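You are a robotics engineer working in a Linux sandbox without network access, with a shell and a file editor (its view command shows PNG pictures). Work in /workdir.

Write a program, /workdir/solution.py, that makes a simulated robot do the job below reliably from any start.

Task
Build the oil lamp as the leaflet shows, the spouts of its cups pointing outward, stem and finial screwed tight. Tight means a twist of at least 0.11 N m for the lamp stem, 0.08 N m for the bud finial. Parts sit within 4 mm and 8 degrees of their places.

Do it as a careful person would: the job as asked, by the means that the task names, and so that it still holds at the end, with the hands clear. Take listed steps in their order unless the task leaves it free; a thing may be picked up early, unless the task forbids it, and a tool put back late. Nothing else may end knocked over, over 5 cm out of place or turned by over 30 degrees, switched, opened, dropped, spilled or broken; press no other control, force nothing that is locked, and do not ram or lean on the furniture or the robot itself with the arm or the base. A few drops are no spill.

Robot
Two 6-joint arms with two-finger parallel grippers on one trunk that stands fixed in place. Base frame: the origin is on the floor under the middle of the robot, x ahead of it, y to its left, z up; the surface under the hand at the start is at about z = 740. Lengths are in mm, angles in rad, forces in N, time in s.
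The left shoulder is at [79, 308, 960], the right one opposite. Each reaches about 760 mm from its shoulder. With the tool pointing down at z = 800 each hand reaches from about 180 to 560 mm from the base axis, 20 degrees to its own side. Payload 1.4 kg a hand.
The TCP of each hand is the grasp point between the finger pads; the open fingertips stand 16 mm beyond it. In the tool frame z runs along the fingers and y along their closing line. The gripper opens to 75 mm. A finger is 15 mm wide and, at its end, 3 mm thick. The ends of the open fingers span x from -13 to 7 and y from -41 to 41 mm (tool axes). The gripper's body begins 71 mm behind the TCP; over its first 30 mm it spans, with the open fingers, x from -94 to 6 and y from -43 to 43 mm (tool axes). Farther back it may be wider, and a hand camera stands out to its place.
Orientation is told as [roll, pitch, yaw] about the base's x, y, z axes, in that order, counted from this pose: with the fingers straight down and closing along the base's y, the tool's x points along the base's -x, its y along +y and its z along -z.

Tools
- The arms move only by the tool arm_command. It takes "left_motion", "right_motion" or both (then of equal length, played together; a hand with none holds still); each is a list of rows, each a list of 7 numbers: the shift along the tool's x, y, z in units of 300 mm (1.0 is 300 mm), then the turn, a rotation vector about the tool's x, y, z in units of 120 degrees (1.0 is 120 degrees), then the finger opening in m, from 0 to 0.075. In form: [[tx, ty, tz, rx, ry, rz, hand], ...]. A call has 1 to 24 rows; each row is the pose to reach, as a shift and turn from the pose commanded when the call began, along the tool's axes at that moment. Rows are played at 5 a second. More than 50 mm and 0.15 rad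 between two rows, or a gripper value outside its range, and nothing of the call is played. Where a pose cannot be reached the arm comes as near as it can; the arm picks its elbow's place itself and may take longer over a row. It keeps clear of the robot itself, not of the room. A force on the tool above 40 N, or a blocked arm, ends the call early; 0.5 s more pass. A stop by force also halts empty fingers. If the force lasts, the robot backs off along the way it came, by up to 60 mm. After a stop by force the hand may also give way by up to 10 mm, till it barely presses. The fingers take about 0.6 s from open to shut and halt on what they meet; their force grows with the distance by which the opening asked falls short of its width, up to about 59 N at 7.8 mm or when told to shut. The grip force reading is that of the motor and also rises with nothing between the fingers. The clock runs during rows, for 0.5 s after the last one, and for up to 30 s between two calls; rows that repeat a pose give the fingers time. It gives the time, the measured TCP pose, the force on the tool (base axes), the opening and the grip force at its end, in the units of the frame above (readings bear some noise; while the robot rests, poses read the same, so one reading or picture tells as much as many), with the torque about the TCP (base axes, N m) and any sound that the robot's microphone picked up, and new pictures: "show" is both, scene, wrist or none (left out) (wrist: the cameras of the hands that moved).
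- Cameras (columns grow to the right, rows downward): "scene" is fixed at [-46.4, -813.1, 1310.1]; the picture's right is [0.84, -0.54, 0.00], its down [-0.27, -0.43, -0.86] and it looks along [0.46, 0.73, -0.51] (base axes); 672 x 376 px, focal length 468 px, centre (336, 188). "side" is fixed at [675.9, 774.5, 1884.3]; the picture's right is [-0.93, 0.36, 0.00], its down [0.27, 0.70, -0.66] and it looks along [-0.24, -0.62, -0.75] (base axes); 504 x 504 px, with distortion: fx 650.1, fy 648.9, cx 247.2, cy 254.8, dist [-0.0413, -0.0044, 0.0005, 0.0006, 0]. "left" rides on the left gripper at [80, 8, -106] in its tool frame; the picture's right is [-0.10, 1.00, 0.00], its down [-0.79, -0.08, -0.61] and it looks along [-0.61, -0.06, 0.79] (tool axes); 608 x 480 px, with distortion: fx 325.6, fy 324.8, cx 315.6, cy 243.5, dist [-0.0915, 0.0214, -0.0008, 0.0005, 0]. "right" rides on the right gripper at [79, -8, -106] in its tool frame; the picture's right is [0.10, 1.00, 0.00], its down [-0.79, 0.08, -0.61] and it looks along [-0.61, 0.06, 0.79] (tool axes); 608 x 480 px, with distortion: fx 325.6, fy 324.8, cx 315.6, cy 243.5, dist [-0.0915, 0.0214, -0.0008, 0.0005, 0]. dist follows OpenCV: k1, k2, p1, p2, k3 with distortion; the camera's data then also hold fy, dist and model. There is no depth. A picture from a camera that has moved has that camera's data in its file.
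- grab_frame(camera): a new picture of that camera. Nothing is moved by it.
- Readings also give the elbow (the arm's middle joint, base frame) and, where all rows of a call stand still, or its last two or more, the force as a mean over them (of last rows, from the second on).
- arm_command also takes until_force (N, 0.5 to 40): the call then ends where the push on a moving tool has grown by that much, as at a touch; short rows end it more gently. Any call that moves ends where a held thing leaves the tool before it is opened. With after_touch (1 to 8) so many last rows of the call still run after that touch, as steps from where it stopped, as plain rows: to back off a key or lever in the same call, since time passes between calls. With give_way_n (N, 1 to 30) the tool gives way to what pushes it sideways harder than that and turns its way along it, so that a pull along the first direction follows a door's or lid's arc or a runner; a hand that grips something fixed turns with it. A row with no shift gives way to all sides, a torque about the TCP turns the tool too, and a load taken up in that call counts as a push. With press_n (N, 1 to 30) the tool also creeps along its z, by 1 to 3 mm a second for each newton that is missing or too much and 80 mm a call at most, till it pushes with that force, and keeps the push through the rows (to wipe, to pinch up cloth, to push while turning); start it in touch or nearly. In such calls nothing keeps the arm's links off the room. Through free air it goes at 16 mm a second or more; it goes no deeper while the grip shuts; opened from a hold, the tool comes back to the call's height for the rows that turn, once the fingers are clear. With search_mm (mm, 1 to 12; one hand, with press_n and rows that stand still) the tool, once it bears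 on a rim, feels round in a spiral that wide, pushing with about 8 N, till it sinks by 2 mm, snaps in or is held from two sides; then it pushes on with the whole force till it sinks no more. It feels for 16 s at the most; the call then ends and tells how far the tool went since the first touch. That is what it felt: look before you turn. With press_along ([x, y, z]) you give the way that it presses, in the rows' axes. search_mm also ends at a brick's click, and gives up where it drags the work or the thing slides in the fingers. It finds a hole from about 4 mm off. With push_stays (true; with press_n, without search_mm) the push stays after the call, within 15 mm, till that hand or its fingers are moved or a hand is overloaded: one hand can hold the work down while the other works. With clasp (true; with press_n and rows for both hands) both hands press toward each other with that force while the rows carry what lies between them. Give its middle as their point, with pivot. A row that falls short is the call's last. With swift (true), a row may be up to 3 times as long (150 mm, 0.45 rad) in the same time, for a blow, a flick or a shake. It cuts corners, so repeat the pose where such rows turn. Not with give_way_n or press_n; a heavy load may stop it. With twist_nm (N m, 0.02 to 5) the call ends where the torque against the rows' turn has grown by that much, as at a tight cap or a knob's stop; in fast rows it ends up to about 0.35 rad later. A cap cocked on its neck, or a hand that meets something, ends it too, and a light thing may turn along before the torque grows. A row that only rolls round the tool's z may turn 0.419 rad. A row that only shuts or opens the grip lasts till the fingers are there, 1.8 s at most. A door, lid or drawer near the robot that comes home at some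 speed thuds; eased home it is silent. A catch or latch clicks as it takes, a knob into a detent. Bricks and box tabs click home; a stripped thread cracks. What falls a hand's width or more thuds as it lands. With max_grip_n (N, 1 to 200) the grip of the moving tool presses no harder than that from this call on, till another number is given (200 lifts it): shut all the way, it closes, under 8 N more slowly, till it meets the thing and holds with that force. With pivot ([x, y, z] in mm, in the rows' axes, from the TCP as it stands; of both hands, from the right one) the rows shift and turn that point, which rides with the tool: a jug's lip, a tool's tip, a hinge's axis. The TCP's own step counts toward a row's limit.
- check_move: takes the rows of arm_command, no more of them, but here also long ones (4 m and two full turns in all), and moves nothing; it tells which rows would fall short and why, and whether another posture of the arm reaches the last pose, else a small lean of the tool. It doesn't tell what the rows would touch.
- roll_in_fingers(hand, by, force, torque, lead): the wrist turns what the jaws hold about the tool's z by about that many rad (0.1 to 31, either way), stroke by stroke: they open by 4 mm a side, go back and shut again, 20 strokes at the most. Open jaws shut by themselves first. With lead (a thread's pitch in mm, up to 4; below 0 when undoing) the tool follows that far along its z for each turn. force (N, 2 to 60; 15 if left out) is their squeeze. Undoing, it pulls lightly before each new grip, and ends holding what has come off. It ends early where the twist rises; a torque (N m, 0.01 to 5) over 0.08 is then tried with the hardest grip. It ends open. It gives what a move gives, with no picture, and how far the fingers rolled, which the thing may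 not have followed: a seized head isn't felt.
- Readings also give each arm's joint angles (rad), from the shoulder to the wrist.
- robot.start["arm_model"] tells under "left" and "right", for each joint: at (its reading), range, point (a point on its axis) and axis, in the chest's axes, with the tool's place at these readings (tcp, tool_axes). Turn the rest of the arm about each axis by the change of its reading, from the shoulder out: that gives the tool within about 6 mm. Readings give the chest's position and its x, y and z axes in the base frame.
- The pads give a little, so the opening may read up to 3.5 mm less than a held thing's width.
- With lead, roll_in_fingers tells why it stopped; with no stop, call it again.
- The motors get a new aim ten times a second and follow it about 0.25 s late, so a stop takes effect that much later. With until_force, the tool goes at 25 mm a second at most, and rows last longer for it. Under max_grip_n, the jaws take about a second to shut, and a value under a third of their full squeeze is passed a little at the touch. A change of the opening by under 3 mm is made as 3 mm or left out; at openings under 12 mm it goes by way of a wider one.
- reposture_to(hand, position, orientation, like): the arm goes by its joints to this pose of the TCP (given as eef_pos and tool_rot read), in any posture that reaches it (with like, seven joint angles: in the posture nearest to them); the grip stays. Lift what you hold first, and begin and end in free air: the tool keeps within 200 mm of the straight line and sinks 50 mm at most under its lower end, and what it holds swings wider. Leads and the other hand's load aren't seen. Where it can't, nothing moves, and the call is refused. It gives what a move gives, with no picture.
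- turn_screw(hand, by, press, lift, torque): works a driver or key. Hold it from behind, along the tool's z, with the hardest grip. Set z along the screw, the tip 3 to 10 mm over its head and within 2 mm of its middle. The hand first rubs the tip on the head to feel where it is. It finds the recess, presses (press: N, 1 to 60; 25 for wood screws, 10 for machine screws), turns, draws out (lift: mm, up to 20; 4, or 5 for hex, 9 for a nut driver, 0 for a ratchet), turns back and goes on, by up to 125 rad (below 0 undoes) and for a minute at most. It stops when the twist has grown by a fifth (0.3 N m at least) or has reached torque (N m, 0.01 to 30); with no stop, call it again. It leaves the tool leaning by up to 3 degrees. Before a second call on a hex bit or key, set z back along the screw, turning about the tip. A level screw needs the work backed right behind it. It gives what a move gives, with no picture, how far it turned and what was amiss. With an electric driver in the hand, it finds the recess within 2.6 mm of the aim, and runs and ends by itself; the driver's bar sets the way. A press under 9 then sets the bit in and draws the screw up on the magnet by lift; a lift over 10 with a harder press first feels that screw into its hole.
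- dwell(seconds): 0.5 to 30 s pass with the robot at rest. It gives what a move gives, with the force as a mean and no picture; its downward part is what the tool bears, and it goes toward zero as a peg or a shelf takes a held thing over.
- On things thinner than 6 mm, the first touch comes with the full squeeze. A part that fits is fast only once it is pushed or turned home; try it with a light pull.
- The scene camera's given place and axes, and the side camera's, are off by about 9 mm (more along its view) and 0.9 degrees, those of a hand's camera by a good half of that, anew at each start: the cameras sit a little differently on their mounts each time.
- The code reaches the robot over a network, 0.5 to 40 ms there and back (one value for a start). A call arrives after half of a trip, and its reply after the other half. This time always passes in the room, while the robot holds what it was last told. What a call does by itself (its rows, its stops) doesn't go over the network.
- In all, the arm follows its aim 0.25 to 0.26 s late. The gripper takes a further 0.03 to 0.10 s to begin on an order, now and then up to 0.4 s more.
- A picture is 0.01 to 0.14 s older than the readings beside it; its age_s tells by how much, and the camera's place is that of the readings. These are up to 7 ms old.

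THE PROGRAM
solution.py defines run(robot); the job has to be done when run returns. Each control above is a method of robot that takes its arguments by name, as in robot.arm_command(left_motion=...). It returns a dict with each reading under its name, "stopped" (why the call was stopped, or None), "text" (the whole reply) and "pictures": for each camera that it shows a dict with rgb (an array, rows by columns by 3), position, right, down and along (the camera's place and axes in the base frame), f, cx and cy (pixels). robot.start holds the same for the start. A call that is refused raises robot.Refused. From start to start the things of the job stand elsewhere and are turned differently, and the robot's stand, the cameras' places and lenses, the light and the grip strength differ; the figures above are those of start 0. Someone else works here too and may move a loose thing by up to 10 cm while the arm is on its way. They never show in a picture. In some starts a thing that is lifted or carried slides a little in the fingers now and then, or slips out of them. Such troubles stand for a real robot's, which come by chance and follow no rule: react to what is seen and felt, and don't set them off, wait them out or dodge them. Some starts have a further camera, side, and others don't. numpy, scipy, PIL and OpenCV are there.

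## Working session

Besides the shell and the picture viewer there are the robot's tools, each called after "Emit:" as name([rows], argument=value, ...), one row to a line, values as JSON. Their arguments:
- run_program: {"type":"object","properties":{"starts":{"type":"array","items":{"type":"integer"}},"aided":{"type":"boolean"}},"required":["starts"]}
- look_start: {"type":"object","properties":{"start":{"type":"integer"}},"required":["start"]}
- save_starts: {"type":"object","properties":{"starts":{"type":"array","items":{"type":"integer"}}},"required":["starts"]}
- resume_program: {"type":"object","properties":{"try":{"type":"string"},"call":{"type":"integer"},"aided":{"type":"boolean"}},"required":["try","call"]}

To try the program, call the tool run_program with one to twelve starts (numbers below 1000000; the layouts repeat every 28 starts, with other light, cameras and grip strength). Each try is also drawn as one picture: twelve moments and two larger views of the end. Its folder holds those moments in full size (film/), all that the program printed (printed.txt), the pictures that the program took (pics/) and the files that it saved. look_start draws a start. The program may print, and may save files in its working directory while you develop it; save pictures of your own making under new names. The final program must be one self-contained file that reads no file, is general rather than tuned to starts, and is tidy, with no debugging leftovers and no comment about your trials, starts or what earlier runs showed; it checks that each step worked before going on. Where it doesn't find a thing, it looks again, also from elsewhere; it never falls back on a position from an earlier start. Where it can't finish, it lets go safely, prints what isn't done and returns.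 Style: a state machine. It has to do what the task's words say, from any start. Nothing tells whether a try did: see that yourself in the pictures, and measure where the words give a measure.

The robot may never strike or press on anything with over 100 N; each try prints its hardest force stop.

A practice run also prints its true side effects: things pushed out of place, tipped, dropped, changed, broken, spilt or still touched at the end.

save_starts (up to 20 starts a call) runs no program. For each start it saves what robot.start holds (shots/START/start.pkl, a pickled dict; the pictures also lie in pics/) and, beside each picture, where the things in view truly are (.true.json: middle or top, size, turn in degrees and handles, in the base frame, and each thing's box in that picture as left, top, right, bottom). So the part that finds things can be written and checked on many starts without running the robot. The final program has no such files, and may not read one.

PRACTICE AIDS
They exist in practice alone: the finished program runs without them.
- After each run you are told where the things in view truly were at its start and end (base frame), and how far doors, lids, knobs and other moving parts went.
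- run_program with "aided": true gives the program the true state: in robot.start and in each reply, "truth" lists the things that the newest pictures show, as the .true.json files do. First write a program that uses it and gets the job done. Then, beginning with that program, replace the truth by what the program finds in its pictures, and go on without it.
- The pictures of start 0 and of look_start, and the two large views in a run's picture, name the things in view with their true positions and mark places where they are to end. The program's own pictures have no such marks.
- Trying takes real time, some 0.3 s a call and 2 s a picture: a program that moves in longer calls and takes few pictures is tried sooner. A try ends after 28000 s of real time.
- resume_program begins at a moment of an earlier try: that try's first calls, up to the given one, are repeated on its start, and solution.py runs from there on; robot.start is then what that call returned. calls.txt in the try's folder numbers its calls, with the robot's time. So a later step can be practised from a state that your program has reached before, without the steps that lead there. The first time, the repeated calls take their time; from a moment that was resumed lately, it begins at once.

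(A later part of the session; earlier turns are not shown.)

```bash
cd /workdir; cat src/10_geometry.py src/15_dev.py src/25_parts.py src/27_kinds.py
```

```text
"""Builds the five-armed brass oil lamp.

The hand cameras find the parts by matching meshes to the edges in their pictures. The same
matching calibrates both arms, and lines a held part up with its place. Lengths are in mm,
angles in rad; poses are 4x4 matrices in the robot's base frame unless they are named otherwise.
"""
import contextlib
import copy
import functools
from collections import namedtuple

import cv2
import numpy as np
from scipy.optimize import least_squares
from scipy.sparse.csgraph import dijkstra
from scipy.spatial import cKDTree
from scipy.spatial.transform import Rotation

RNG = np.random.default_rng(1)
X, Y, Z = np.eye(3)
DEG = np.pi / 180


# ---------------------------------------------------------------------------------------------
# Geometry
# ---------------------------------------------------------------------------------------------

def norm(v):
    return np.linalg.norm(v, axis=-1)


def unit(v):
    return v / (norm(v)[..., None] + 1e-12)


def wrap(angle, period=2 * np.pi):
    return (angle + period / 2) % period - period / 2


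def heading(v):
    return np.arctan2(v[..., 1], v[..., 0])


def toward(angle):
    return np.stack([np.cos(angle), np.sin(angle), np.zeros_like(angle)], -1)


def frame(rotation=np.eye(3), position=(0, 0, 0)):
    rotation, position = np.asarray(rotation), np.asarray(position)
    pose = np.zeros(np.broadcast_shapes(rotation.shape[:-2], position.shape[:-1]) + (4, 4))
    pose[..., :3, :3], pose[..., :3, 3], pose[..., 3, 3] = rotation, position, 1
    return pose


def shift(*offset):
    return frame(position=offset[0] if len(offset) == 1 else offset)


def turn(vector, about=(0, 0, 0)):
    """Rotation by a rotation vector round a point."""
    rotation = Rotation.from_rotvec(np.reshape(vector, (-1, 3))).as_matrix().reshape(*np.shape(vector), 3)
    return frame(rotation, about - rotation @ np.asarray(about, float))


def spin(angle):
    return turn(np.multiply.outer(angle, Z))


def inv(pose):
    back = np.swapaxes(pose[..., :3, :3], -1, -2)
    return frame(back, -(back @ pose[..., :3, 3:])[..., 0])


def apply(pose, points):
    return np.asarray(points) @ np.swapaxes(pose[..., :3, :3], -1, -2) + (
        pose[..., None, :3, 3] if pose.ndim > 2 and np.ndim(points) > 1 else pose[..., :3, 3])


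def nudge(step):
    """Pose of a small step: a shift and a rotation vector."""
    step = np.asarray(step, float)
    return frame(Rotation.from_rotvec(step[..., 3:]).as_matrix(), step[..., :3])


def step_of(pose):
    return np.concatenate([pose[..., :3, 3], Rotation.from_matrix(pose[..., :3, :3]).as_rotvec()], -1)


def lean_of(pose):
    """Angle between a pose's z axis and the vertical."""
    return np.arccos(np.clip(pose[..., 2, 2], -1, 1))


def freedom(shifts, turns, axes=np.eye(4)):
    """Likely small steps of a body (6 x n): along and round the given axes, in the body's frame."""
    rotation, origin = axes[:3, :3], axes[:3, 3]
    basis = np.block([[rotation, np.cross(origin, rotation.T).T], [np.zeros((3, 3)), rotation]])
    size = np.r_[np.broadcast_to(shifts, 3), np.broadcast_to(turns, 3)]
    return (basis * size)[:, size > 0]


NOTES = []  #DEV
def note(tag, view, items, *values):  #DEV
    import pickle, time  #DEV
    np.set_printoptions(precision=2, suppress=True, linewidth=200)  #DEV
    def text(v):  #DEV
        if isinstance(v, np.ndarray) and v.shape == (6,): return f"{v[:3]}{v[3:] / DEG}".replace("  ", " ")  #DEV
        return f"{v:.2f}" if isinstance(v, (float, np.floating)) else str([int(x) for x in v]) if isinstance(v, list) and v and isinstance(v[0], np.integer) else str(v)  #DEV
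    mark = ""  #DEV
    if view is not None:  #DEV
        mark = f"#{len(NOTES)}"; NOTES.append(0)  #DEV
        names = {id(v): k for k, v in globals().items() if isinstance(v, Shape)}  #DEV
        pic = dict(jpg=cv2.imencode(".jpg", view.rgb, [cv2.IMWRITE_JPEG_QUALITY, 97, cv2.IMWRITE_JPEG_SAMPLING_FACTOR, cv2.IMWRITE_JPEG_SAMPLING_FACTOR_444])[1], f=view.focal[0], fy=view.focal[1], cx=view.middle[0] + .5, cy=view.middle[1] + .5, dist=view.dist, right=view.given[:3, 0], down=view.given[:3, 1], along=view.given[:3, 2], position=view.given[:3, 3])  #DEV
        with open("notes.pkl", "ab") as f: pickle.dump(dict(tag=tag, pic=pic, pose=view.pose, tool=view.tool, joints=view.joints, opening=view.opening, items=[(names.get(id(s)), M) for s, M in items]), f)  #DEV
    print(f"{time.process_time():.0f}s {tag}{mark}", *map(text, values))  #DEV
# ---------------------------------------------------------------------------------------------
# The lamp's parts and the gripper
# ---------------------------------------------------------------------------------------------

TABLE, BOARD = 740.0, 749.0
HUB_TOP, SLOT_RADIUS, STUD_TOP = 78.2, 19.5, 113.0
PEG_AT, PAN_TOP, PEG_TOP = 72.3, 5.6, 14.2
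SLOTS = np.arange(5) * 72 * DEG
ON_PEG = shift(PEG_AT, 0, PAN_TOP - 0.6)

# Sections of a finger: z, front x, back x, thickness, and how far it stands back from the pad.
FINGER = np.array([(-61.85, 6.04, -90, 21.7, 4.2), (-47.1, 6.67, -61.1, 19.4, 2.95), (-10.7, 6.11, -29.75, 6.65, 1.05),
                   (2.77, 6.48, -16.46, 4.95, 0), (16, 6.24, -4.38, 2.77, 0)])


def base_shape():
    body = lathe([(0, 0), (62, 0), (62, 8.9), (21, 26), (12.5, 40), (12.5, 42), (15.8, 45), (15.8, 48), (12, 52),
                  (12, 61.2), (30, 61.2), (30, HUB_TOP), (11, HUB_TOP), (11, 86.8), (3.1, 86.8),
                  (3.1, STUD_TOP), (0, STUD_TOP)], 48)
    mouths = [apply(spin(angle), rectangle(14.85, 25.05, 4.12, HUB_TOP + 0.01)) for angle in SLOTS]
    return Shape([body], [(mouth[i - 1], mouth[i]) for mouth in mouths for i in range(4)], crease=60)


def arm_shape():
    """The origin is where the tenon meets the shoulder, and x runs out to the peg."""
    bar = ribbon([(-4.7, 4.1), (7.5, 4.1), (10.5, 4.1), (13.6, 3.9), (16.7, 2.9), (19.4, 1), (21.3, -1.3), (23, -4),
                  (24.8, -7), (27.3, -10.7), (30.4, -14.2), (34.2, -17.2), (38.5, -19.1), (43, -20), (47.8, -20.2),
                  (52.5, -19.6), (57, -18.2), (61.2, -16.2), (64.9, -13.3), (68.2, -9.7), (70.6, -5.9),
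                  (71.6, -2.5), (71.6, 3.6)], 8.15, 8.15)
    scroll = lathe([(4.2, -4.1), (7.6, -4.1), (7.6, 4.1), (4.2, 4.1), (4.2, -4.1)], 20)
    return Shape([bar, (apply(shift(47.3, 0, -10) @ turn(X * np.pi / 2), scroll[0]), scroll[1]),
                  lathe([(0, 1.6), (5, 1.6), (11, 3.6), (11, PAN_TOP), (0, PAN_TOP)], 24, (PEG_AT, 0, 0)),
                  block(PEG_AT - 3.25, PEG_AT + 3.25, 3.25, PAN_TOP, PEG_TOP), block(-4.7, 4.9, 3.9, -15.5, 0.5)])


def cup_shape():
    """The spout points along x."""
    angles = np.r_[np.arange(-40, 40, 5), np.arange(40, 320, 10)] * DEG
    spout = 7.5 * np.exp(-(wrap(angles) / (17.6 * DEG)) ** 2)
    profile = [(0.01, 0, 0), (10.75, 0, 0), (10.75, 8.2, 0), (20.25, 18.1, 0.36), (21, 27, 1), (19.3, 27, 1),
               (18.55, 19.1, 0.36), (14, 15, 0), (0.01, 15, 0)]
    return Shape([loft([(r + part * spout)[:, None] * toward(angles) + z * Z for r, z, part in profile])])


def finger_shape(opening):
    points, faces = loft([np.array([[back, 0, z], [front, 0, z], [front, thick, z], [back, min(thick, 6), z]])
                          + Y * (opening / 2 + relief) for z, front, back, thick, relief in FINGER], cap=True)
    return Shape([(points, faces), (points * [1, -1, 1], faces[:, ::-1])], crease=60, brass=False)


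BASE, ARM, CUP = base_shape(), arm_shape(), cup_shape()
COLLAR = Shape([lathe([(4.3, 0), (26.2, 0), (26.2, 2.7), (12.9, 5.4), (12.2, 16), (4.3, 16), (4.3, 0)])])
DISH = Shape([lathe([(3.25, 0), (24, 0), (42, 10.7), (42, 12.6), (25, 2.9), (9.4, 2.9), (9, 24), (3.25, 24),
                     (3.25, 0)], 48)])
STEM = Shape([lathe([(0, 0), (12.9, 0), (12.9, 14.1), (8, 17.7), (11.8, 28), (11.8, 30.3), (6.9, 46.1), (6.8, 51.1),
                     (10.9, 54), (10.9, 57.2), (2.6, 57.2), (2.6, 88.8), (1.8, 89.7), (0, 89.7)], 24)])
FINIAL = Shape([lathe([(0, 0), (11, 0), (11, 10.9), (6.4, 13.2), (6.4, 14.6), (10.8, 22.3), (10.8, 25.2), (0.3, 43),
                       (0, 43)], 24)])
# The room that the finished lamp takes above its foot, however it is turned.
CROWN = Shape([lathe([(12, 54), (75, 54), (103, 80), (120, 111), (71, 111), (71, 92), (26, 92), (13, 103), (13, 160),
                      (42, 172), (9, 184), (0, 193)])])


DOWN = np.diag([-1.0, 1.0, -1.0, 1.0])
ROLLS = np.arange(-180, 180, 15) * DEG


def standing(place):
    """Pose of the base on the board, from its place (x, y, turn)."""
    return shift(place * [1, 1, 0] + BOARD * Z) @ spin(place[..., 2])


def place_of(pose):
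    return np.r_[apply(pose, 70 * Z)[:2], heading(pose[:3, 0])]


def hold(point, pitch, beyond):
    """Tool pose in a part's frame, leaning toward -x, with the fingertips so far beyond the point.

    The camera is on the tool's lower side where the pitch (in degrees) is above 0, else on its upper side.
    """
    return shift(point) @ spin(np.pi * (pitch < 0)) @ turn(-pitch * DEG * Y) @ DOWN @ shift(1.5, 0, beyond - 16)


def holds_above(point, width, drop, pitches):
    """Holds whose lowest fingertip corner stays that far under the point: (pose, width, cost in fitting)."""
    return [(hold(point, p, min(drop, (drop - 6.3 * abs(np.sin(p * DEG))) / np.cos(p * DEG))), width, (p / 25) ** 2)
            for p in pitches]


def holds_across(point, width, pitches):
    """Holds on a part that lies on its side.

    The steeper ones serve only to lay it elsewhere. A camera on the upper side looks along the part and sees it badly.
    """
    return [(hold(point, side * p, 6.5), width, cost if p < 50 else np.inf)
            for p in pitches for side, cost in ((1, 1.5), (-1, 7))]


def pan_holds():
    """Holds across an arm's pan, for an arm that lies on its side or stands far off."""
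    slants = [(90, side * p) for p in (32, 39, 46, 62, 78, 100) for side in (1, -1)] + [(30, 51), (30, 56)]
    return [(shift(PEG_AT, 0, 4.6) @ spin(way * azimuth * DEG) @ hold((0, 0, 0), p, 7), 22, 2.5 if abs(p) < 50 else np.inf)
            for azimuth, p in slants for way in (1, -1)]


def tipped(*leans):
    return turn(np.multiply.outer(leans, Y) * DEG)


class Kind:
    """A kind of part: its seats on the lamp, how it may lie, and the holds that the fingers can take on it.

    From the mouth of its seat the part's tip sinks by depth, of which thread is screwed; below home it is in.
    Rests are the turns in which it can be set down, and falls those in which it may be found besides.
    Rolls are the turns of a hold round the part's axis, with their costs; without them the part is round.
    The waist is the height of a place on the axis that can be gripped from any side while the part lies.
    """

    def __init__(self, name, shape, holds, seats=(), depth=0, thread=0, tip=(0, 0, 0), rests=(), falls=(), rolls=None,
                 waist=None):
        self.name, self.shape, self.waist = name, shape, waist
        self.seats, self.rests, self.falls = (np.reshape(poses, (-1, 4, 4)) for poses in (seats, rests, falls))
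        self.count, self.depth, self.thread, self.tip = len(self.seats), depth, thread, np.array(tip, float)
        self.home = min(thread + 3, (thread + depth) / 2)
        self.holds, self.widths, self.hold_costs = map(np.array, zip(*holds))
        self.round = rolls is None
        self.rolls, self.roll_costs = (ROLLS, 0 * ROLLS) if self.round else map(np.array, rolls)
        self.grasps = spin(self.rolls)[None] @ self.holds[:, None]
        self.balls = np.insert(thinned(shape.skin, 10), 3, 4, axis=1)

    def tip_offset(self, pose):
        """How far the tip is from its place, for a pose in the seat's frame."""
        return apply(pose, self.tip) - self.tip

    def resting(self, turns, spots):
        """Poses with these turns in which the part's middle is over the spots and it touches their level."""
        lowest = (turns[..., 2, :3] @ self.shape.points.T).min(-1)
        middle = apply(turns, self.shape.centre)
        return shift(spots - middle * [1, 1, 0] - lowest[..., None] * Z) @ turns


PITCHES, STEEP, ACROSS = (0, 5, 10, 15, 20, 25, 30, 38), (0, 8, 16, 24, 32, 42), (40, 44, 48, 70, 90, 110, 122)
BASES = Kind("base", BASE, holds_above((0, 0, 70), 60, 8, PITCHES + (46,)))
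ARMS = Kind("arm", ARM, holds_above((5.5, 0, 6), 8.2, 4.5, PITCHES + (46,)) + pan_holds(),
            spin(SLOTS) @ shift(SLOT_RADIUS, 0, HUB_TOP), 15.4, tip=(0, 0, -15.5),
            rests=[*tipped(-2.5) @ turn(np.outer([1, -1], X) * 78.5 * DEG), *tipped(-10)], rolls=([0.0], [0.0]))
COLLARS = Kind("collar", COLLAR, holds_above((0, 0, 14), 25, 7.5, PITCHES + (-15, -30, 46)), shift(0, 0, 86.8), 26.2,
               rests=tipped(0), falls=tipped(180))
STEMS = Kind("stem", STEM, holds_above((0, 0, 29), 23.6, 10, STEEP) + holds_across((0, 0, 29), 23.6, ACROSS),
             shift(0, 0, 102.8), 10.2, 4, rests=tipped(0, 92.7), waist=29)
CUPS = Kind("cup", CUP,
            holds_above((0, 0, 24), 42, 11, PITCHES + (-15, -30, -38)) + holds_across((0, 0, 23), 42, (48, 65, 90)),
            ARMS.seats @ ON_PEG, 8.6, rests=tipped(0, 62),
            falls=[*tipped(62) @ spin(np.array([-45, 45, -100, 100, 180]) * DEG), *tipped(180)],
            rolls=(ROLLS, 0.3 * np.sin(ROLLS) ** 2 + 8 * np.sin(ROLLS) ** 8), waist=21)
DISHES = Kind("dish", DISH, holds_above((0, 0, 18), 18.3, 11, PITCHES + (-15, -30, 46)), shift(0, 0, 160), 32.8,
              rests=tipped(0), falls=tipped(165))
FINIALS = Kind("finial", FINIAL, holds_above((0, 0, 17), 22, 13, STEEP) + holds_across((0, 0, 21), 22, ACROSS),
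               shift(0, 0, 184), 8.6, 5.5, rests=tipped(0, 90), waist=21)
SLANTS = spin(ROLLS)[:, None] @ np.array([hold((0, 0, 0), p, 6.5) for p in (-43, -36, -25, 0, 25, 36, 43, 48)])
LEAFLET_ORDER = (ARMS, COLLARS, STEMS, CUPS, DISHES, FINIALS)


@functools.lru_cache(64)
def gripper_balls(opening):
    """Balls (x, y, z, radius) that fill the gripper, its camera and the wrist."""
    balls = []
    for z in (14, 8, 1, -8, -19, -32, -47, -58):
        _, front, back, thick, relief = (np.interp(z, FINGER[:, 0], column) for column in FINGER.T)
        radius = max(thick / 2, 2)
        count = int((front - back) / (2 * radius + 4)) + 1
        for x, r in np.linspace([front - radius, radius], [back + min(radius, 4), min(radius, 4)], count + 1):
            balls += [(x, side * (opening / 2 + relief + r), z, r) for side in (1, -1)]
    balls += [(x, y, -87, 20) for x in (-76, -44, -12) for y in (-36, 0, 36)]
    balls += [(-44, 0, -125, 36), (-44, 0, -180, 38), (-44, 0, -235, 50), (15, 0, -120, 14), (48, 0, -120, 14),
              (87, 0, -116, 21)]
    return np.array(balls)
```

```bash
cd /workdir; cat src/60_handling.py
```

```text
# ---------------------------------------------------------------------------------------------
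# Picking up and setting down
# ---------------------------------------------------------------------------------------------

PLAY = 14.0
DETOUR = 2.0
PLAIN = 0.55
HEADROOM = 65.0


class Grasp(namedtuple("Grasp", "cost hand part pose width")):
    """A hand's way to take a part: the tool's pose in the part's frame, and the part's width there."""

    @property
    def skew(self):
        return abs(self.pose[2, 1])

    @property
    def opening(self):
        return self.width + PLAY + 30 * self.skew


class Handling(Looking):
    """Takes parts up, and lays them elsewhere till a hand can hold them as their fitting needs."""

    def __init__(self, robot):
        super().__init__(robot)
        self.vain_looks = []

    def neighbours(self, part):
        """Shapes that may hide some of a loose or held part."""
        return self.bench.lamp_shapes() + [(other.kind.shape, other.pose) for other in self.bench.loose
                                           if other is not part and norm(other.middle - part.middle) < 110]

    def examine(self, view, part):
        """Looks closely at a loose part, which may have been mistaken or moved; gives what lies there."""
        others = self.bench.shapes(part)
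        found = self.judge(view, part.kind, part.pose, others, 6)
        note("examine", view, [(part.kind.shape, found.pose)], part.kind.name, found.merit, step_of(inv(part.pose) @ found.pose))  #DEV
        self.bench.loose.remove(part)
        if found.merit < (SEEN if part.kind is ARMS else PLAIN):
            unknown = view.materials.hidden | grown(view.silhouette(others), 3)
            expected = view.silhouette([(part.kind.shape, part.pose)])
            metal = grown(grown(view.materials.metal & ~unknown, -1), 1) & grown(expected, 50)
            pieces = [blob for blob in blobs(metal, 60) if (blob & expected).any()]
            other = pieces and self.recognise(view, np.any(pieces, 0), unknown, others, True)
            if other: note("anew", view, [(other.kind.shape, other.pose)], other.kind.name, other.merit, other.middle, lean_of(other.pose) / DEG)  #DEV
            if other and other.merit > found.merit + 0.04:
                found = other
        if found.merit < SEEN:
            raise Interrupted(f"the {part.kind.name} is not where it was")
        self.enlist(found)
        return found

    def refind(self, view, part):
        """Corrects the pose of a part that is about to be gripped."""
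        if part not in self.bench.loose:
            return self.see_lamp(view, 3)
        modes = upright_freedom(part.pose, part.kind.shape.centre, 1.5, [0.015, 0.015, 0.03])
        found = fit(view, part.kind.shape, part.pose, modes, self.neighbours(part), 2)
        note("refind", view, [(part.kind.shape, found.pose)], part.kind.name, found.score, found.count, step_of(inv(part.pose) @ found.pose))  #DEV
        if found.score < SEEN - 0.05:
            raise Interrupted(f"the {part.kind.name} is not where it was")
        part.pose = found.pose

    def tool_for(self, grasp, back=0):
        return self.bench.pose_of(grasp.part) @ grasp.pose @ shift(0, 0, -back)

    def approach(self, grasp):
        """Brings the open fingers to just before a part, and gives the view from there."""
        grasp.hand.asked = min(grasp.opening + 12, OPEN)
        self.travel(grasp.hand, self.tool_for(grasp, 42), hold=2)
        return grasp.hand.look()

    def close_on(self, grasp):
        hand = grasp.hand
        hand.asked = min(grasp.opening, OPEN)
        hand.line(self.tool_for(grasp, 18), 12, hold=2)
        self.refind(hand.look(), grasp.part)
        hand.line(self.tool_for(grasp, 8), 5)
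        hand.line(self.tool_for(grasp, -1.2), 4, touching=True)
        note("at grasp", None, [], step_of(inv(self.tool_for(grasp)) @ hand.tool), hand.reading("contact_force"))  #DEV
        self.shut(grasp)

    def shut(self, grasp):
        opening = grasp.hand.grip(0)
        note("grip", None, [], opening)  #DEV
        if not grasp.width - 3.5 - 15 * grasp.skew < opening < grasp.opening - 5:
            raise Interrupted(f"the fingers missed the {grasp.part.kind.name}")

    def lift(self, grasp):
        """Takes up what the fingers have closed on, and looks how it sits in them."""
        hand, part = grasp.hand, grasp.part
        held = inv(hand.tool) @ part.pose
        hand.part, hand.width, hand.held = part, grasp.width, shift(0, -apply(held, grasp.pose[:3, 3])[1], 0) @ held
        self.bench.loose.remove(part)
        hand.line(shift(0, 0, max(32, part.kind.depth + 8)) @ hand.tool, 8, hold=2)
        self.check_grip(hand)
        self.see_held(hand.look())

    def see_held(self, view):
        """Finds how the part sits in the fingers, even if it has slid, or they have turned it square to themselves."""
        hand = view.hand
        part, shape = hand.part, hand.part.kind.shape
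        part.pose, pad = view.tool @ hand.held, inv(hand.held) @ shift(0, 0, 8)
        others, axis = self.neighbours(part), hand.held[:3, 2]
        found = fit(view, shape, part.pose, freedom([1.5, 0.7, 1.5], [0.02, 0.04, 0.03], pad), others, 2)
        for share in (0, 0.5, 1) if abs(axis[1]) > 0.15 else (0,):
            held = turn(share * np.arcsin(axis[1]) * unit(np.cross(Y, axis)), 9 * Z) @ hand.held
            modes = freedom([4, 1, 4], [0.04, 0.2, 0.06], inv(held) @ shift(0, 0, 8))
            wide = fit(view, shape, view.tool @ held, modes, others, 3)
            found = wide if wide.score > found.score + 0.04 else found
        note("held", view, [(shape, found.pose)], found.score, wide.score, found.count, step_of(inv(part.pose @ pad) @ found.pose @ pad))  #DEV
        hand.held, hand.match = inv(view.tool) @ found.pose, found.score

    def let_go(self, hand):
        """Opens the fingers and draws them back."""
        hand.part = None
        hand.grip(max(hand.asked, hand.reading("opening") + PLAY + 2))
        hand.sync()
        hand.line(hand.tool @ shift(0, 0, -42), 10, hold=2)

    def taking(self, hand, part, tools, openings, obstacles):
        """Cost of taking up a part at these tool poses; those that have failed before cost more."""
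        eyes = (tools @ shift(0, 0, -30) @ hand.mount())[..., :3, 3]
        return (effort(hand, tools, openings, obstacles) + blindness(eyes, part.middle, obstacles)
                + sum(norm(eyes - eye) < 50 for eye in self.vain_looks))

    def pick_efforts(self, part, obstacles):
        """Cost of each hand, hold and roll for taking up a part."""
        kind = part.kind
        tools, openings = part.pose @ kind.grasps, kind.widths[:, None] + PLAY
        return np.array([self.taking(hand, part, tools, openings, obstacles) for hand in self.hands]) + kind.roll_costs

    def skew_grasp(self, part, hand):
        """A hand's best grasp on a lying part that none of the proper holds can reach."""
        kind = part.kind
        poses = (inv(part.pose) @ shift(apply(part.pose, kind.waist * Z)) @ SLANTS).reshape(-1, 4, 4)
        skews = abs(poses[:, 2, 1])
        openings = kind.widths[0] + PLAY + 5 * np.round(6 * skews)
        costs = self.taking(hand, part, part.pose @ poses, openings, self.bench.obstacles(part))
        costs += np.where(skews < 0.75, 8 * skews ** 2, np.inf)
        return Grasp(costs.min(), hand, part, poses[costs.argmin()], kind.widths[0])

    def fitting_efforts(self, kind, bench):
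        """Cost of each hand, hold and roll for bringing a part to the best of the free seats."""
        seats = np.array([bench.seat_pose(kind, seat) for seat in bench.free_seats(kind)])
        tools, obstacles = seats[:, None, None] @ kind.grasps, bench.obstacles()
        costs = np.array([effort(hand, tools, kind.widths[:, None] + PLAY, obstacles, HEADROOM).min(0)
                          for hand in self.hands])
        return (costs.min(-1, keepdims=True) if kind.round else costs) + kind.hold_costs[:, None]

    def best_grasp(self, parts, costs):
        """The cheapest of the grasps whose costs are given for each part, hand, hold and roll."""
        which, side, hold, roll = np.unravel_index(costs.argmin(), costs.shape)
        kind = parts[which].kind
        return Grasp(costs.min(), self.hands[side], parts[which], kind.grasps[hold, roll], kind.widths[hold])

    def free_spots(self, kind, obstacles):
        """Places on the board with room for a part."""
        size = norm(kind.shape.points[:, :2] - kind.shape.centre[:2]).max()
        spots = apply(self.bench.board, np.mgrid[-150:151:10, -360:361:10, :1].reshape(3, -1).T)
        spots = spots[self.bench.on_board(spots, size + 8) & (norm(spots - self.bench.site) > 125 + size)]
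        room = obstacles.tree.query(spots + 12 * Z)[0] - size
        return thinned(spots[np.argsort(-room)[:(room > 16).sum()]], 50)

    def crowding(self, kind, poses, obstacles):
        """Cost of resting poses that leave little room round the part."""
        points = apply(poses, kind.balls[::2, :3])
        room = obstacles.tree.query(points, distance_upper_bound=40)[0].min(-1)
        fits = (room > 14) & self.bench.on_board(points, 6).all(-1)
        return np.where(fits, 0.3 * (1 - np.minimum(room, 40) / 40), np.inf)

    def roadmap(self, part, fitting):
        """Values of resting poses and of holds, given what each hand and hold costs in fitting the part.

        Gives the poses (spot, rest, direction), the cost that is left from each, and the cost that is
        left for each hand and hold where the part is set down at least once more.
        """
        kind, obstacles = part.kind, self.bench.obstacles(part, later=True)
        rests = kind.rests[:1] if kind is CUPS else kind.rests
        poses = kind.resting(DIRECTIONS[None] @ rests[:, None], self.free_spots(kind, obstacles)[:, None, None])
        costs = np.stack([effort(hand, poses[..., None, :, :] @ kind.holds, kind.widths + PLAY, obstacles)
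                          for hand in self.hands], -2)
        if kind is not ARMS:
            costs[:, 0] = costs[:, 0].min(1, keepdims=True)
        crowding = self.crowding(kind, poses, obstacles)
        onward = np.full(fitting.shape, np.inf)
        for _ in range(4):
            left = crowding + (costs + np.minimum(fitting, onward)).min((-1, -2))
            onward = DETOUR + (costs + left[..., None, None]).min((0, 1, 2), initial=np.inf)
        return poses, left, onward

    def set_down(self, hand, fitting):
        """Puts the held part where it serves best for what is still to be done with it."""
        part, kind, obstacles = hand.part, hand.part.kind, self.bench.obstacles(later=True)
        poses, left, _ = self.roadmap(part, fitting)
        spots = apply(poses, kind.shape.centre)[..., None, :] * [1, 1, 0] + BOARD * Z
        rolls = np.zeros(1) if kind is ARMS else np.array([0.5, -0.5]) * np.pi - heading(inv(hand.held)[:3, 1])
        as_held = DIRECTIONS[:, None] @ frame((hand.tool @ hand.held)[:3, :3])
        for turns in (frame(poses[..., None, :3, :3]) @ spin(rolls), as_held):
            poses = kind.resting(turns, spots)
            tools = poses @ inv(hand.held)
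            costs = effort(hand, tools, hand.width + PLAY, obstacles) + np.minimum(left, 20)[..., None]
            costs += self.crowding(kind, poses, obstacles) + norm(tools[..., :3, 3] - hand.tool[:3, 3]) / 2000
            if np.isfinite(costs).any():
                break
        else:
            raise Interrupted(f"no room to set the {kind.name} down")
        best = np.unravel_index(costs.argmin(), costs.shape)
        pose = poses[best]
        note("set down", None, [], kind.name, hand.name, pose[:3, 3], lean_of(pose) / DEG, costs[best], left[best[:-1]], len(poses))  #DEV
        self.travel(hand, shift(0, 0, 28) @ tools[best])
        self.see_held(hand.look())
        hand.line(shift(0, 0, -5) @ pose @ inv(hand.held), 5, hold=2, touching=True)
        self.check_grip(hand)
        part.pose = hand.tool @ hand.held
        note("down", None, [], step_of(inv(pose) @ part.pose), hand.reading("contact_force"))  #DEV
        self.bench.loose.append(part)
        self.let_go(hand)
        self.examine(hand.look(), part)
```

```bash
cd /workdir; cat src/70_fitting.py
```

```text
# ---------------------------------------------------------------------------------------------
# Fitting a held part to the lamp
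# ---------------------------------------------------------------------------------------------

AIMS = np.r_[np.zeros((3, 3)), 1.3 * toward(np.array([0, 180, 90, 270]) * DEG)]
FAINT = 0.27
STROKE = 170 * DEG
TIGHT = 0.35


class Fitting(Handling):
    """Lines a held part up with its seat by sight and lowers it; turns the lamp and its screws."""

    def see_fitted(self, views, part, others=(), doubts=(1,)):
        """Measures a part on the lamp; gives the best fit, and its pose in the frame of its seat."""
        kind, bench = part.kind, self.bench
        seat, others = bench.seat_pose(kind, part.seat), [*bench.lamp_shapes(part), *others]
        guess = seat @ shift(0, 0, np.clip((inv(seat) @ bench.pose_of(part))[2, 3], 0, kind.thread))
        modes = freedom([0.6, 0.6, 1.2 if kind.round else 0.7], [0.015, 0.025, 0.03])
        found = max((fit(view, kind.shape, guess, modes * doubt, others, 2) for view in views for doubt in doubts),
                    key=lambda each: each.score * min(each.count, 80))
        note("fitted", views[0], [(kind.shape, found.pose)], kind.name, part.seat, found.score, found.count, step_of(inv(seat) @ found.pose))  #DEV
        if found.score > FAINT:
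            part.pose = inv(bench.lamp.pose) @ found.pose
        return found, inv(seat) @ found.pose

    def see_seat(self, view, seat, doubt=2.0):
        hand = view.hand
        self.see_lamp(view, doubt)
        arm = self.bench.bearer(hand.part.kind, seat)
        if arm:
            self.see_fitted([view], arm, [(CUP, view.tool @ hand.held)])

    def sight(self, hand, seat):
        """Looks at lamp and held part, and gives the part's pose in the seat's frame."""
        view, kind = hand.look(), hand.part.kind
        self.see_seat(view, seat)
        modes = freedom([0.6, 0.3, 0.6], [0.01, 0.02, 0.015], inv(hand.held) @ shift(0, 0, 8))
        found = fit(view, kind.shape, view.tool @ hand.held, modes, self.bench.lamp_shapes())
        pose = found.pose
        if found.score < 0.75 * hand.match:
            self.see_held(view)
            pose = view.tool @ hand.held
        local = inv(self.bench.seat_pose(kind, seat)) @ pose
        note("sight", view, [(kind.shape, pose)] + self.bench.lamp_shapes(), self.lamp_score, found.score, step_of(local), hand.reading("contact_force"))  #DEV
        return local

    def over(self, hand, seat, height, roll=0.0):
        """Tool pose that has the held part so high over its seat."""
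        return self.bench.seat_pose(hand.part.kind, seat) @ shift(0, 0, height) @ spin(roll) @ inv(hand.held)

    def best_seat(self, hand):
        """The free seat to which the held part is brought most easily: (cost, seat, roll)."""
        kind, obstacles = hand.part.kind, self.bench.obstacles()
        rolls, choices = ROLLS if kind.round else np.zeros(1), []
        for seat in self.bench.free_seats(kind):
            tools = self.over(hand, seat, 0, rolls)
            costs = effort(hand, tools, hand.width + PLAY, obstacles, HEADROOM - 8)
            costs += 0.2 * hand.joints_for(tools)[0][:, 5] ** 2
            choices.append((costs.min(), seat, rolls[costs.argmin()]))
        return min(choices)

    def line_up(self, hand, seat, aim):
        """Turns the wrist joints till a turn of the shoulder alone would lead the tip to a point of the seat's mouth.

        Gives the shoulder's turn that takes the tip 3 mm into the mouth.
        """
        kind = hand.part.kind
        hand.relax()
        for _ in range(5):
            local = self.sight(hand, seat)
            tool, joints, place = hand.tool, hand.joints, self.bench.seat_pose(kind, seat)
            tip, mouth = apply(place @ local, kind.tip), apply(place, kind.tip + aim + kind.depth * Z)
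            slides, turns = np.split(hand.kinematics.jacobian(joints + hand.deviation(joints)), 2)
            turns = tool[:3, :3] @ turns
            slides = tool[:3, :3] @ slides + np.cross(turns.T, tip - tool[:3, 3]).T
            twist = 0 if kind.round else -heading(local[:3, 0])
            wrist = np.linalg.solve(np.r_[slides, turns[2:]][:, [1, 3, 4, 5]], np.r_[mouth - tip, twist])[1:]
            note("  miss", None, [], (slides[:, 3:5] @ wrist[:2])[:2], twist / DEG, tip[2] - mouth[2])  #DEV
            if tip[2] < mouth[2] + 1 or norm((slides[:, 3:5] @ wrist[:2])[:2]) < 0.5 and abs(twist) < 1 * DEG:
                break
            hand.creep(np.r_[0, 0, 0, wrist])
        return -max(tip[2] - mouth[2] + 3, 1) / slides[2, 1]

    def lower(self, hand, seat, aim):
        """Brings the hovering part down onto its seat's mouth."""
        drop = self.line_up(hand, seat, aim)
        aims = np.tile(hand.aim, (4, 1))
        aims[:, 1] = hand.joints[1] + hand.lags[int(drop > 0), 1] + np.linspace(0, drop + 0.003 * np.sign(drop), 4)
        hand.play(aims)

    def push(self, hand, seat, roll):
        """Pushes the held part toward its seat as long as it sinks, and gives its pose in the seat's frame."""
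        kind = hand.part.kind
        for beyond in (4, 10, 18):
            hand.line(self.over(hand, seat, kind.thread - beyond, roll), 3, touching=True)
            self.check_grip(hand)
            local = self.sight(hand, seat)
            if not kind.home < kind.tip_offset(local)[2] < kind.depth - 3.5:
                break
        return local

    def insert(self, hand, seat, roll):
        """Slides the held part home. Where it lands on the rim, that tells how far from the camera it truly is."""
        kind, drift = hand.part.kind, np.zeros(3)
        self.travel(hand, self.over(hand, seat, kind.depth + 24, roll), hold=2)
        view = hand.look()
        self.see_held(view)
        self.see_seat(view, seat, 5)
        for aim in AIMS:
            hand.line(self.over(hand, seat, kind.depth + 9, roll), 5)
            self.lower(hand, seat, aim - drift)
            local = self.push(hand, seat, roll)
            landing = kind.tip_offset(local)
            if landing[2] < kind.home:
                return hand.line(self.over(hand, seat, min(landing[2], kind.thread), roll), 3, touching=True)
            pose = self.bench.seat_pose(kind, seat) @ local
            if abs(landing[2] - kind.depth) < 4.5:
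                ray = unit(apply(pose, kind.tip) - (hand.tool @ hand.mount())[:3, 3])
                pose = shift(ray * np.clip(0.8 * (kind.depth - landing[2]) / min(ray[2], -0.3), -3, 3)) @ pose
                drift = np.clip(drift + 0.5 * (landing - aim), -2, 2) * [1, 1, 0]
            hand.held = inv(hand.tool) @ pose
            hand.line(shift(0, 0, kind.depth + 14 - landing[2]) @ hand.tool, 4, touching=True)
        raise Interrupted(f"the {kind.name} does not go into its seat")

    def sits(self, part, views):
        """Whether the views, as far as they show a fitted part, have it in its seat, and a cup's spout pointing outward."""
        found, local = self.see_fitted(views, part)
        if found.score < SEEN:
            found, local = self.see_fitted(views, part, doubts=(1, 3))
        if found.count < 40:
            return True
        if part.kind is CUPS:
            turns, others = found.pose @ spin(np.arange(4) * np.pi / 2), self.bench.lamp_shapes(part)
            merits = sum(turn_merits(view, CUP, turns, others) for view in views)
            note("spout", None, [], merits - merits[0])  #DEV
            if merits.max() > merits[0] + 10:
                return False
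        return found.score > FAINT and norm(local[:3, 3]) < 4 + part.kind.thread and lean_of(local) < 7 * DEG

    def leave(self, hand, part):
        """Lets go of a seated part and looks that it has stayed."""
        self.let_go(hand)
        view = hand.look()
        self.see_lamp(view, 4)
        if not self.sits(part, [view]):
            raise Interrupted(f"the {part.kind.name} may not sit in its place")

    def unseat(self, view, part):
        """Takes a part that is off its seat for a loose one again."""
        pose = self.bench.pose_of(part)
        self.bench.fitted.remove(part)
        found = self.judge(view, part.kind, pose @ shift(0, 0, 4), self.bench.lamp_shapes(), 4, 0.15)
        note("unseated", view, [(part.kind.shape, found.pose)], found.merit, step_of(inv(pose) @ found.pose))  #DEV
        if found.merit > SEEN:
            self.enlist(found)
        raise Interrupted(f"the {part.kind.name} does not sit in its place")

    # Moving the lamp, and screwing

    def lamp_moves(self, angle, offset=np.zeros(3)):
        """Small displacements that add up to a turn about the lamp's axis and a shift."""
        parts = np.linspace(0, 1, int(max(abs(angle) / 0.1, norm(offset) / 12)) + 2)[:, None]
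        return shift(parts * offset) @ turn(parts * angle * Z, self.bench.lamp.pose[:3, 3])

    def best_stroke(self, handles, moves):
        """The grasp on one of these parts that follows the moves best, and which part of them it can follow."""
        bench, choices = self.bench, []
        for part in handles:
            tools = moves[:, None, None] @ bench.pose_of(part) @ part.kind.grasps
            obstacles, openings = bench.obstacles(part), part.kind.widths[:, None] + PLAY
            for hand in self.hands:
                reach = np.cumprod(hand.strain(tools) < 0.4, 0)[1:].mean(0)
                costs = effort(hand, tools[0], openings, obstacles) + (lean_of(tools[0] @ DOWN) / (25 * DEG)) ** 2
                costs += np.where(reach > 0, 3 / np.maximum(reach, 0.01), np.inf) + 0.3 * (hand in self.away)
                best = np.unravel_index(costs.argmin(), costs.shape)
                choices.append((Grasp(costs[best], hand, part, part.kind.grasps[best], part.kind.widths[best[0]]), reach[best]))
        grasp, reach = min(choices, key=lambda choice: choice[0].cost)
        note("stroke", None, [], grasp.part.kind.name, grasp.hand.name, grasp.cost, lean_of(self.tool_for(grasp) @ DOWN) / DEG, reach)  #DEV
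        if not np.isfinite(grasp.cost):
            raise Interrupted(f"no hand can turn the {grasp.part.kind.name}")
        self.see_lamp(self.approach(grasp), 5)
        self.close_on(grasp)
        return grasp, reach

    def sweep(self, hand, tools, **options):
        """Leads a hand through tool poses, of which it stands at the first."""
        joints, room = hand.joints_for(tools[1:])
        if room[:len(room) // 2 + 1].min() < -0.005:
            raise OutOfReach("out of reach")
        hand.follow(joints[np.minimum.accumulate(room) > -0.005], **options)

    def move_lamp(self, angle):
        """Turns the lamp on its foot and draws it toward its site. By the stem it turns clockwise only."""
        bench = self.bench
        handles = (bench.fitted_of(STEMS) or bench.fitted_of(ARMS)).values()
        offset = (bench.site - bench.lamp.pose[:3, 3]) * [1, 1, 0]
        offset = unit(offset) * (min(norm(offset), 15) if handles else norm(offset) + 20)
        angle += np.sign(angle) * 6 * DEG
        grasp, reach = self.best_stroke(handles or [bench.lamp], self.lamp_moves(angle, offset))
        hand, before, tool = grasp.hand, bench.lamp.pose, grasp.hand.tool
        try:
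            self.sweep(hand, self.lamp_moves(reach * angle, reach * offset) @ self.tool_for(grasp))
            note("swept", None, [], hand.reading("moment"), hand.reading("contact_force"))  #DEV
            hand.relax()
        finally:
            bench.lamp.pose = standing(place_of(hand.tool @ inv(tool) @ before))
        self.let_go(hand)
        self.see_lamp(hand.look(), 5, (0, -12, 12))
        note("turned", None, [], reach * angle / DEG, reach * offset, heading((inv(before) @ bench.lamp.pose)[:3, 0]) / DEG, bench.lamp.pose[:3, 3] - before[:3, 3])  #DEV

    def twist(self, hand, tools):
        """One stroke of screwing; tells whether the thread resists with several times the twist that is asked."""
        try:
            self.sweep(hand, tools, twist_nm=TIGHT - 0.1)
        except Resisted as stop:
            note("resisted", None, [], str(stop), hand.reading("moment"))  #DEV
            self.sweep(hand, self.lamp_moves(-0.16) @ hand.tool, hold=2)
        return hand.reading("moment")[2] > TIGHT

    def screw(self, part):
        """Turns a seated part clockwise, stroke by stroke, till it resists or the whole lamp turns along."""
        grasp, reach = self.best_stroke([part], self.lamp_moves(-STROKE))
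        hand, bench = grasp.hand, self.bench
        start = shift(-bench.pose_of(part)[:3, 3]) @ self.tool_for(grasp)

        def stroke(height):
            return self.lamp_moves(-reach * STROKE) @ shift(bench.pose_of(part)[:3, 3] + height * Z) @ start

        for _ in range(int((part.kind.thread + 4) * 2 * np.pi / (reach * STROKE))):
            before, resists = bench.lamp.pose, self.twist(hand, stroke(-2))
            moment, force = hand.reading("moment"), hand.reading("contact_force")  #DEV
            hand.relax()
            hand.grip(grasp.width + 2 * PLAY)
            view = hand.look()
            self.see_lamp(view, 5, range(-36, 36, 12) if resists else (0, -12))
            height = self.see_fitted([view], part)[1][2, 3]
            turned = abs(wrap(heading((inv(before) @ bench.lamp.pose)[:3, 0]), SLOTS[1])) > 8 * DEG
            note("screwed", None, [], height, step_of(inv(before) @ bench.lamp.pose), moment, force)  #DEV
            part.tight = (resists or turned) and height < 2
            if part.tight:
                return self.let_go(hand)
            hand.sync()
            self.sweep(hand, stroke(1)[::-1])
            self.shut(grasp)
        raise Interrupted(f"the {part.kind.name} does not get tight")
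```

```bash
cd /workdir; cat src/80_states.py
```

```text
# ---------------------------------------------------------------------------------------------
# The job
# ---------------------------------------------------------------------------------------------

HARD = 3.0
PATIENCE = 24


class Builder(Fitting):
    """The state machine. Each state is a method that does its step, checks it, and gives the next state."""

    def __init__(self, robot):
        super().__init__(robot)
        self.troubles = (Interrupted, robot.Refused)
        self.grasp = self.fitting = self.angle = self.lost_at = None
        self.direct = self.cleared = False
        self.best_progress = self.attempts = self.refits = 0

    def run(self):
        state = self.survey
        while state:
            note("STATE", None, [], state.__name__)  #DEV
            try:
                state = state()
            except self.troubles as trouble:
                print(f"{state.__name__}: {trouble}")
                self.attempts += 2
                state = self.recover
            if state and self.attempts > PATIENCE:
                state = self.give_up

    @property
    def holder(self):
        return next((hand for hand in self.hands if hand.part), None)

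    def slack_screw(self):
        return next((part for part in self.bench.fitted if part.kind.thread and not part.tight), None)

    def next_kind(self):
        return next((kind for kind in LEAFLET_ORDER if self.bench.free_seats(kind)), None)

    def loose_of(self, kind):
        return [part for part in self.bench.loose if part.kind is kind]

    def all_picks(self, parts, bench):
        return np.array([self.pick_efforts(part, bench.obstacles(part)) for part in parts])

    def lamp_turns(self):
        """The angles by which the lamp may be turned, the least first, each with its cost."""
        steps = range(-18, 0) if self.bench.fitted_of(STEMS) else [*range(-10, 0), *range(1, 11)]
        return [(step * 18 * DEG, 0.8 + 0.1 * abs(step)) for step in sorted(steps, key=abs)]

    def way_to_uncover(self, parts, cost):
        """Whether turning the lamp, or drawing it away, would free one of these parts; sets the angle and the site."""
        bench = self.bench
        away = min(((bench.lamp.middle - part.middle) * [1, 1, 0] for part in parts), key=norm)
        if norm(away) > 170 or self.attempts < 2:
            return False
        then, self.angle = min((self.all_picks(parts, bench.turned(angle)).min() + bother, angle)
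                               for angle, bother in self.lamp_turns()[:8])
        note("uncover", None, [], cost, then, self.angle / DEG, away)  #DEV
        if then > 2 * HARD:
            sites = bench.lamp.pose[:3, 3] + 25 * toward(heading(away) + np.array([0, 45, -45, 80, -80]) * DEG)
            bench.site = sites[bench.on_board(sites, 55).argmax()]
        return then < cost or not np.isfinite(cost)

    def choose_site(self):
        """Chooses where to build: where the lamp stands, unless a place nearby is much easier to reach."""
        bench = self.bench
        here = standing(place_of(bench.lamp.pose))[:3, 3]
        spots = apply(bench.board, np.mgrid[-90:91:10, -300:61:10, :1].reshape(3, -1).T)
        spots = np.r_[[here], spots[norm(spots - (bench.board @ RACK_SEATS[0])[:3, 3]) > 150]]
        near, far = np.sort([norm((spots - hand.shoulder)[:, :2]) for hand in self.hands], 0)
        racker = min(self.hands, key=lambda hand: norm((bench.board @ RACK[1])[:3, 3] - hand.shoulder))
        costs = (np.maximum(norm((spots - racker.shoulder)[:, :2]) - 390, 0) / 100) ** 2 + (np.maximum(near - 400, 0) / 100) ** 2
        costs += (np.clip(far - 430, 0, 150) / 150) ** 2 + (np.maximum(330 - spots[:, 0], 0) / 30) ** 2
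        costs += norm(spots - here) / 350 + 1.0 * (norm(spots - here) > 0)
        costs += sum(0.4 * (norm((spots - part.middle)[:, :2]) < 135) for part in bench.loose if part.kind is not ARMS)
        bench.site = spots[costs.argmin() if not bench.fitted else 0]
        note("site", None, [], here, bench.site, costs[0], costs.min())  #DEV

    # States

    def survey(self):
        """Finds the base, calibrates both arms on it, and maps the bench."""
        first = self.find_lamp()
        self.places = self.places or [place_of(self.bench.lamp.pose)]
        for hand in sorted(self.hands, key=lambda hand: hand is not first):
            self.calibrate_hand(hand, 7)
        self.map_furniture()
        self.explore()
        self.choose_site()
        return self.choose

    def search(self):
        """Looks for the parts whose places are not known."""
        self.explore(self.lost_at)
        self.lost_at = None
        lacking = [kind.name for kind in LEAFLET_ORDER if self.missing(kind) > 0]
        if lacking:
            print("not found:", ", ".join(lacking))
            self.attempts += 6
        return self.choose

    def choose(self):
        """Decides what the leaflet asks for next, and how to go about it."""
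        progress = len(self.bench.fitted) + sum(part.tight for part in self.bench.fitted)
        self.attempts += 1
        if progress > self.best_progress:
            self.best_progress, self.attempts, self.vain_looks = progress, 0, []
        kind = self.next_kind()
        if self.slack_screw():
            return self.tighten
        if not kind:
            return self.inspect
        if not self.loose_of(kind) or self.lost_at is not None:
            return self.search
        return self.plan if self.cleared else self.clear

    def clear(self):
        """Picks out a part that could hardly be taken from under the lamp's arms later."""
        bench = self.bench
        for part in sorted(bench.loose, key=lambda part: norm(part.middle - bench.site)):
            if part.kind is not ARMS and norm(part.middle - bench.site) < 240:
                now, later = (self.pick_efforts(part, bench.obstacles(part, later=later)) for later in (False, True))
                if later.min() > now.min() + 1:
                    self.fitting = self.fitting_efforts(part.kind, bench).min(-1).clip(max=20)
                    onward = self.roadmap(part, self.fitting)[2].clip(max=40)
                    self.grasp, self.direct = self.best_grasp([part], (now + onward[..., None])[None]), False
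                    note("clear", None, [], part.kind.name, part.middle, now.min(), later.min(), self.grasp.cost)  #DEV
                    self.attempts -= 1
                    return self.pick
        self.cleared, self.angle = True, 0
        return self.turn if norm(bench.site - bench.lamp.pose[:3, 3]) > 30 else self.choose

    def plan(self):
        """Picks a part and a grasp, and weighs turning the lamp or laying the part elsewhere first."""
        kind, bench = self.next_kind(), self.bench
        parts = self.loose_of(kind)
        picks, fitting = self.all_picks(parts, bench), self.fitting_efforts(kind, bench)
        if picks.min() > HARD and self.way_to_uncover(parts, picks.min()):
            return self.turn
        self.grasp, self.direct, self.angle = self.best_grasp(parts, picks + fitting), True, 0
        cost, best_fitting = self.grasp.cost, fitting
        for angle, bother in self.lamp_turns() if kind.count > 1 and np.isfinite(picks.min()) else []:
            if cost > bother + kind.hold_costs.min() + 0.3:
                fitted = self.fitting_efforts(kind, bench.turned(angle)) + bother
                best_fitting = np.minimum(best_fitting, fitted)
                if (picks + fitted).min() < cost:
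                    cost, self.angle = (picks + fitted).min(), angle
        self.fitting = best_fitting.min(-1)
        if cost > DETOUR + self.fitting.min() + 0.5:
            onward = self.roadmap(parts[picks.min((1, 2, 3)).argmin()], self.fitting)[2]
            detour = self.best_grasp(parts, picks + onward[..., None])
            if detour.cost < cost:
                cost, self.grasp, self.direct, self.angle = detour.cost, detour, False, 0
        for part in parts if kind.waist and cost > HARD else []:
            for skew in (self.skew_grasp(part, hand) for hand in self.hands):
                if skew.cost + DETOUR + self.fitting.min() + 1 < cost:
                    cost, self.grasp, self.direct, self.angle = skew.cost + DETOUR + self.fitting.min() + 1, skew, False, 0
        note("plan", None, [], kind.name, self.grasp.part.middle, self.grasp.hand.name, self.direct, self.angle / DEG, cost, picks.min(), fitting.min(), self.grasp.skew)  #DEV
        if not np.isfinite(cost):
            self.lost_at = parts[0].middle
            bench.loose.remove(parts[0])
            raise Interrupted(f"no hand can take the {kind.name} as it lies")
        return self.turn if self.angle else self.pick

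    def turn(self):
        self.move_lamp(self.angle)
        return self.choose

    def pick(self):
        """Looks at the part from close by, and takes it if it lies as planned."""
        grasp = self.grasp
        self.lost_at, planned = grasp.part.middle, self.tool_for(grasp)
        self.vain_looks.append((self.tool_for(grasp, 30) @ grasp.hand.mount())[:3, 3])
        part = self.examine(self.approach(grasp), grasp.part)
        self.lost_at, change = None, step_of(inv(planned) @ part.pose @ grasp.pose)
        if part.kind is not grasp.part.kind or norm(change[:3]) > 16 or norm(change[3:]) > 12 * DEG:
            self.vain_looks.pop()
            return self.choose
        grasp = grasp._replace(part=part)
        self.close_on(grasp)
        self.lift(grasp)
        self.vain_looks.pop()
        self.refits = 0
        return self.mount if self.direct else self.lay_down

    def lay_down(self):
        self.direct = False
        self.set_down(self.holder, self.fitting)
        return self.choose

    def mount(self):
        """Puts the held part in its seat."""
        hand = self.holder
        part = hand.part
        cost, seat, roll = self.best_seat(hand)
        note("seat", None, [], part.kind.name, hand.name, seat, cost, roll / DEG, lean_of(self.over(hand, seat, 0, roll) @ DOWN) / DEG)  #DEV
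        self.refits += 1
        if not np.isfinite(cost) or self.refits > 2:
            return self.lay_down
        self.insert(hand, seat, roll)
        part.seat = seat
        part.pose = inv(self.bench.lamp.pose) @ self.bench.seat_pose(part.kind, seat) @ shift(0, 0, part.kind.thread)
        self.bench.fitted.append(part)
        self.leave(hand, part)
        return self.choose

    def tighten(self):
        self.screw(self.slack_screw())
        return self.choose

    def inspect(self):
        """Looks the finished lamp over, and takes the hands away."""
        self.check_lamp(min(self.hands, key=lambda hand: hand in self.away))
        for hand in self.hands:
            self.park(hand)
        print("The lamp is built.")

    def recover(self):
        """Gets the working hand clear, and looks again at the lamp."""
        hand = self.holder or min(self.hands, key=lambda hand: hand in self.away)
        self.withdraw(hand)
        if self.bench.site is None:
            return self.survey
        self.check_lamp(hand)
        if hand.part:
            return self.mount if self.direct else self.lay_down
        return self.choose

    def give_up(self):
        """Puts down what is held, takes the hands away and tells what is not done."""
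        for hand in sorted(self.hands, key=lambda hand: not hand.part):
            with contextlib.suppress(*self.troubles):
                self.withdraw(hand)
                if hand.part:
                    self.set_down(hand, self.fitting)
            with contextlib.suppress(*self.troubles):
                self.park(hand)
        undone = [f"{len(self.bench.free_seats(kind))} x {kind.name} not fitted"
                  for kind in LEAFLET_ORDER if self.bench.free_seats(kind)]
        undone += [f"{part.kind.name} not tight" for part in [self.slack_screw()] if part]
        print("Not done:", "; ".join(undone) or "the last look at the lamp")
        self.attempts = 0

    # Recovery

    def withdraw(self, hand):
        """Backs a hand off from whatever it was doing, and notices if it has lost its part."""
        if hand.part and hand.grip(0) < 0.5 * hand.width:
            print(f"the {hand.part.kind.name} has fallen")
            self.lost_at, hand.part = hand.tool[:3, 3], None
        with contextlib.suppress(Interrupted):
            if hand.part:
                hand.sync()
                hand.line(shift(0, 0, hand.part.kind.depth + 10) @ hand.tool, 6, touching=True)
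            elif self.bench.obstacles().clearance(hand.tool, hand_balls(hand)) < 15:
                self.let_go(hand)

    def check_lamp(self, hand):
        """Finds the lamp anew, and makes sure from two sides that the parts on it are in their seats."""
        bench, views = self.bench, []
        for yaws in ((-45, -25, 0), (45, 25)):
            tools = self.outlooks(hand, apply(bench.lamp.pose, 90 * Z), (220, 260, 300, 350), yaws, (0, 12, 24, 36), 930)
            if len(tools):
                distance = norm((tools @ hand.mount())[:, :3, 3] - bench.lamp.middle)
                views.append(self.look_from(hand, tools[np.argmin(hand.strain(tools) + distance / 200)]))
                try:
                    self.see_lamp(views[-1], 6, (0, -12, 12))
                except Interrupted:
                    self.find_lamp(hand)
                    self.choose_site()
                    self.cleared, views = False, []
        last = bench.fitted[-1].kind if bench.fitted else None
        for part in [part for part in bench.fitted if part.kind in (last, CUPS) and not part.tight]:
            if views and not self.sits(part, views):
                self.lost_at = bench.pose_of(part)[:3, 3]
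                self.unseat(views[-1], part)


def run(robot):
    Builder(robot).run()
```

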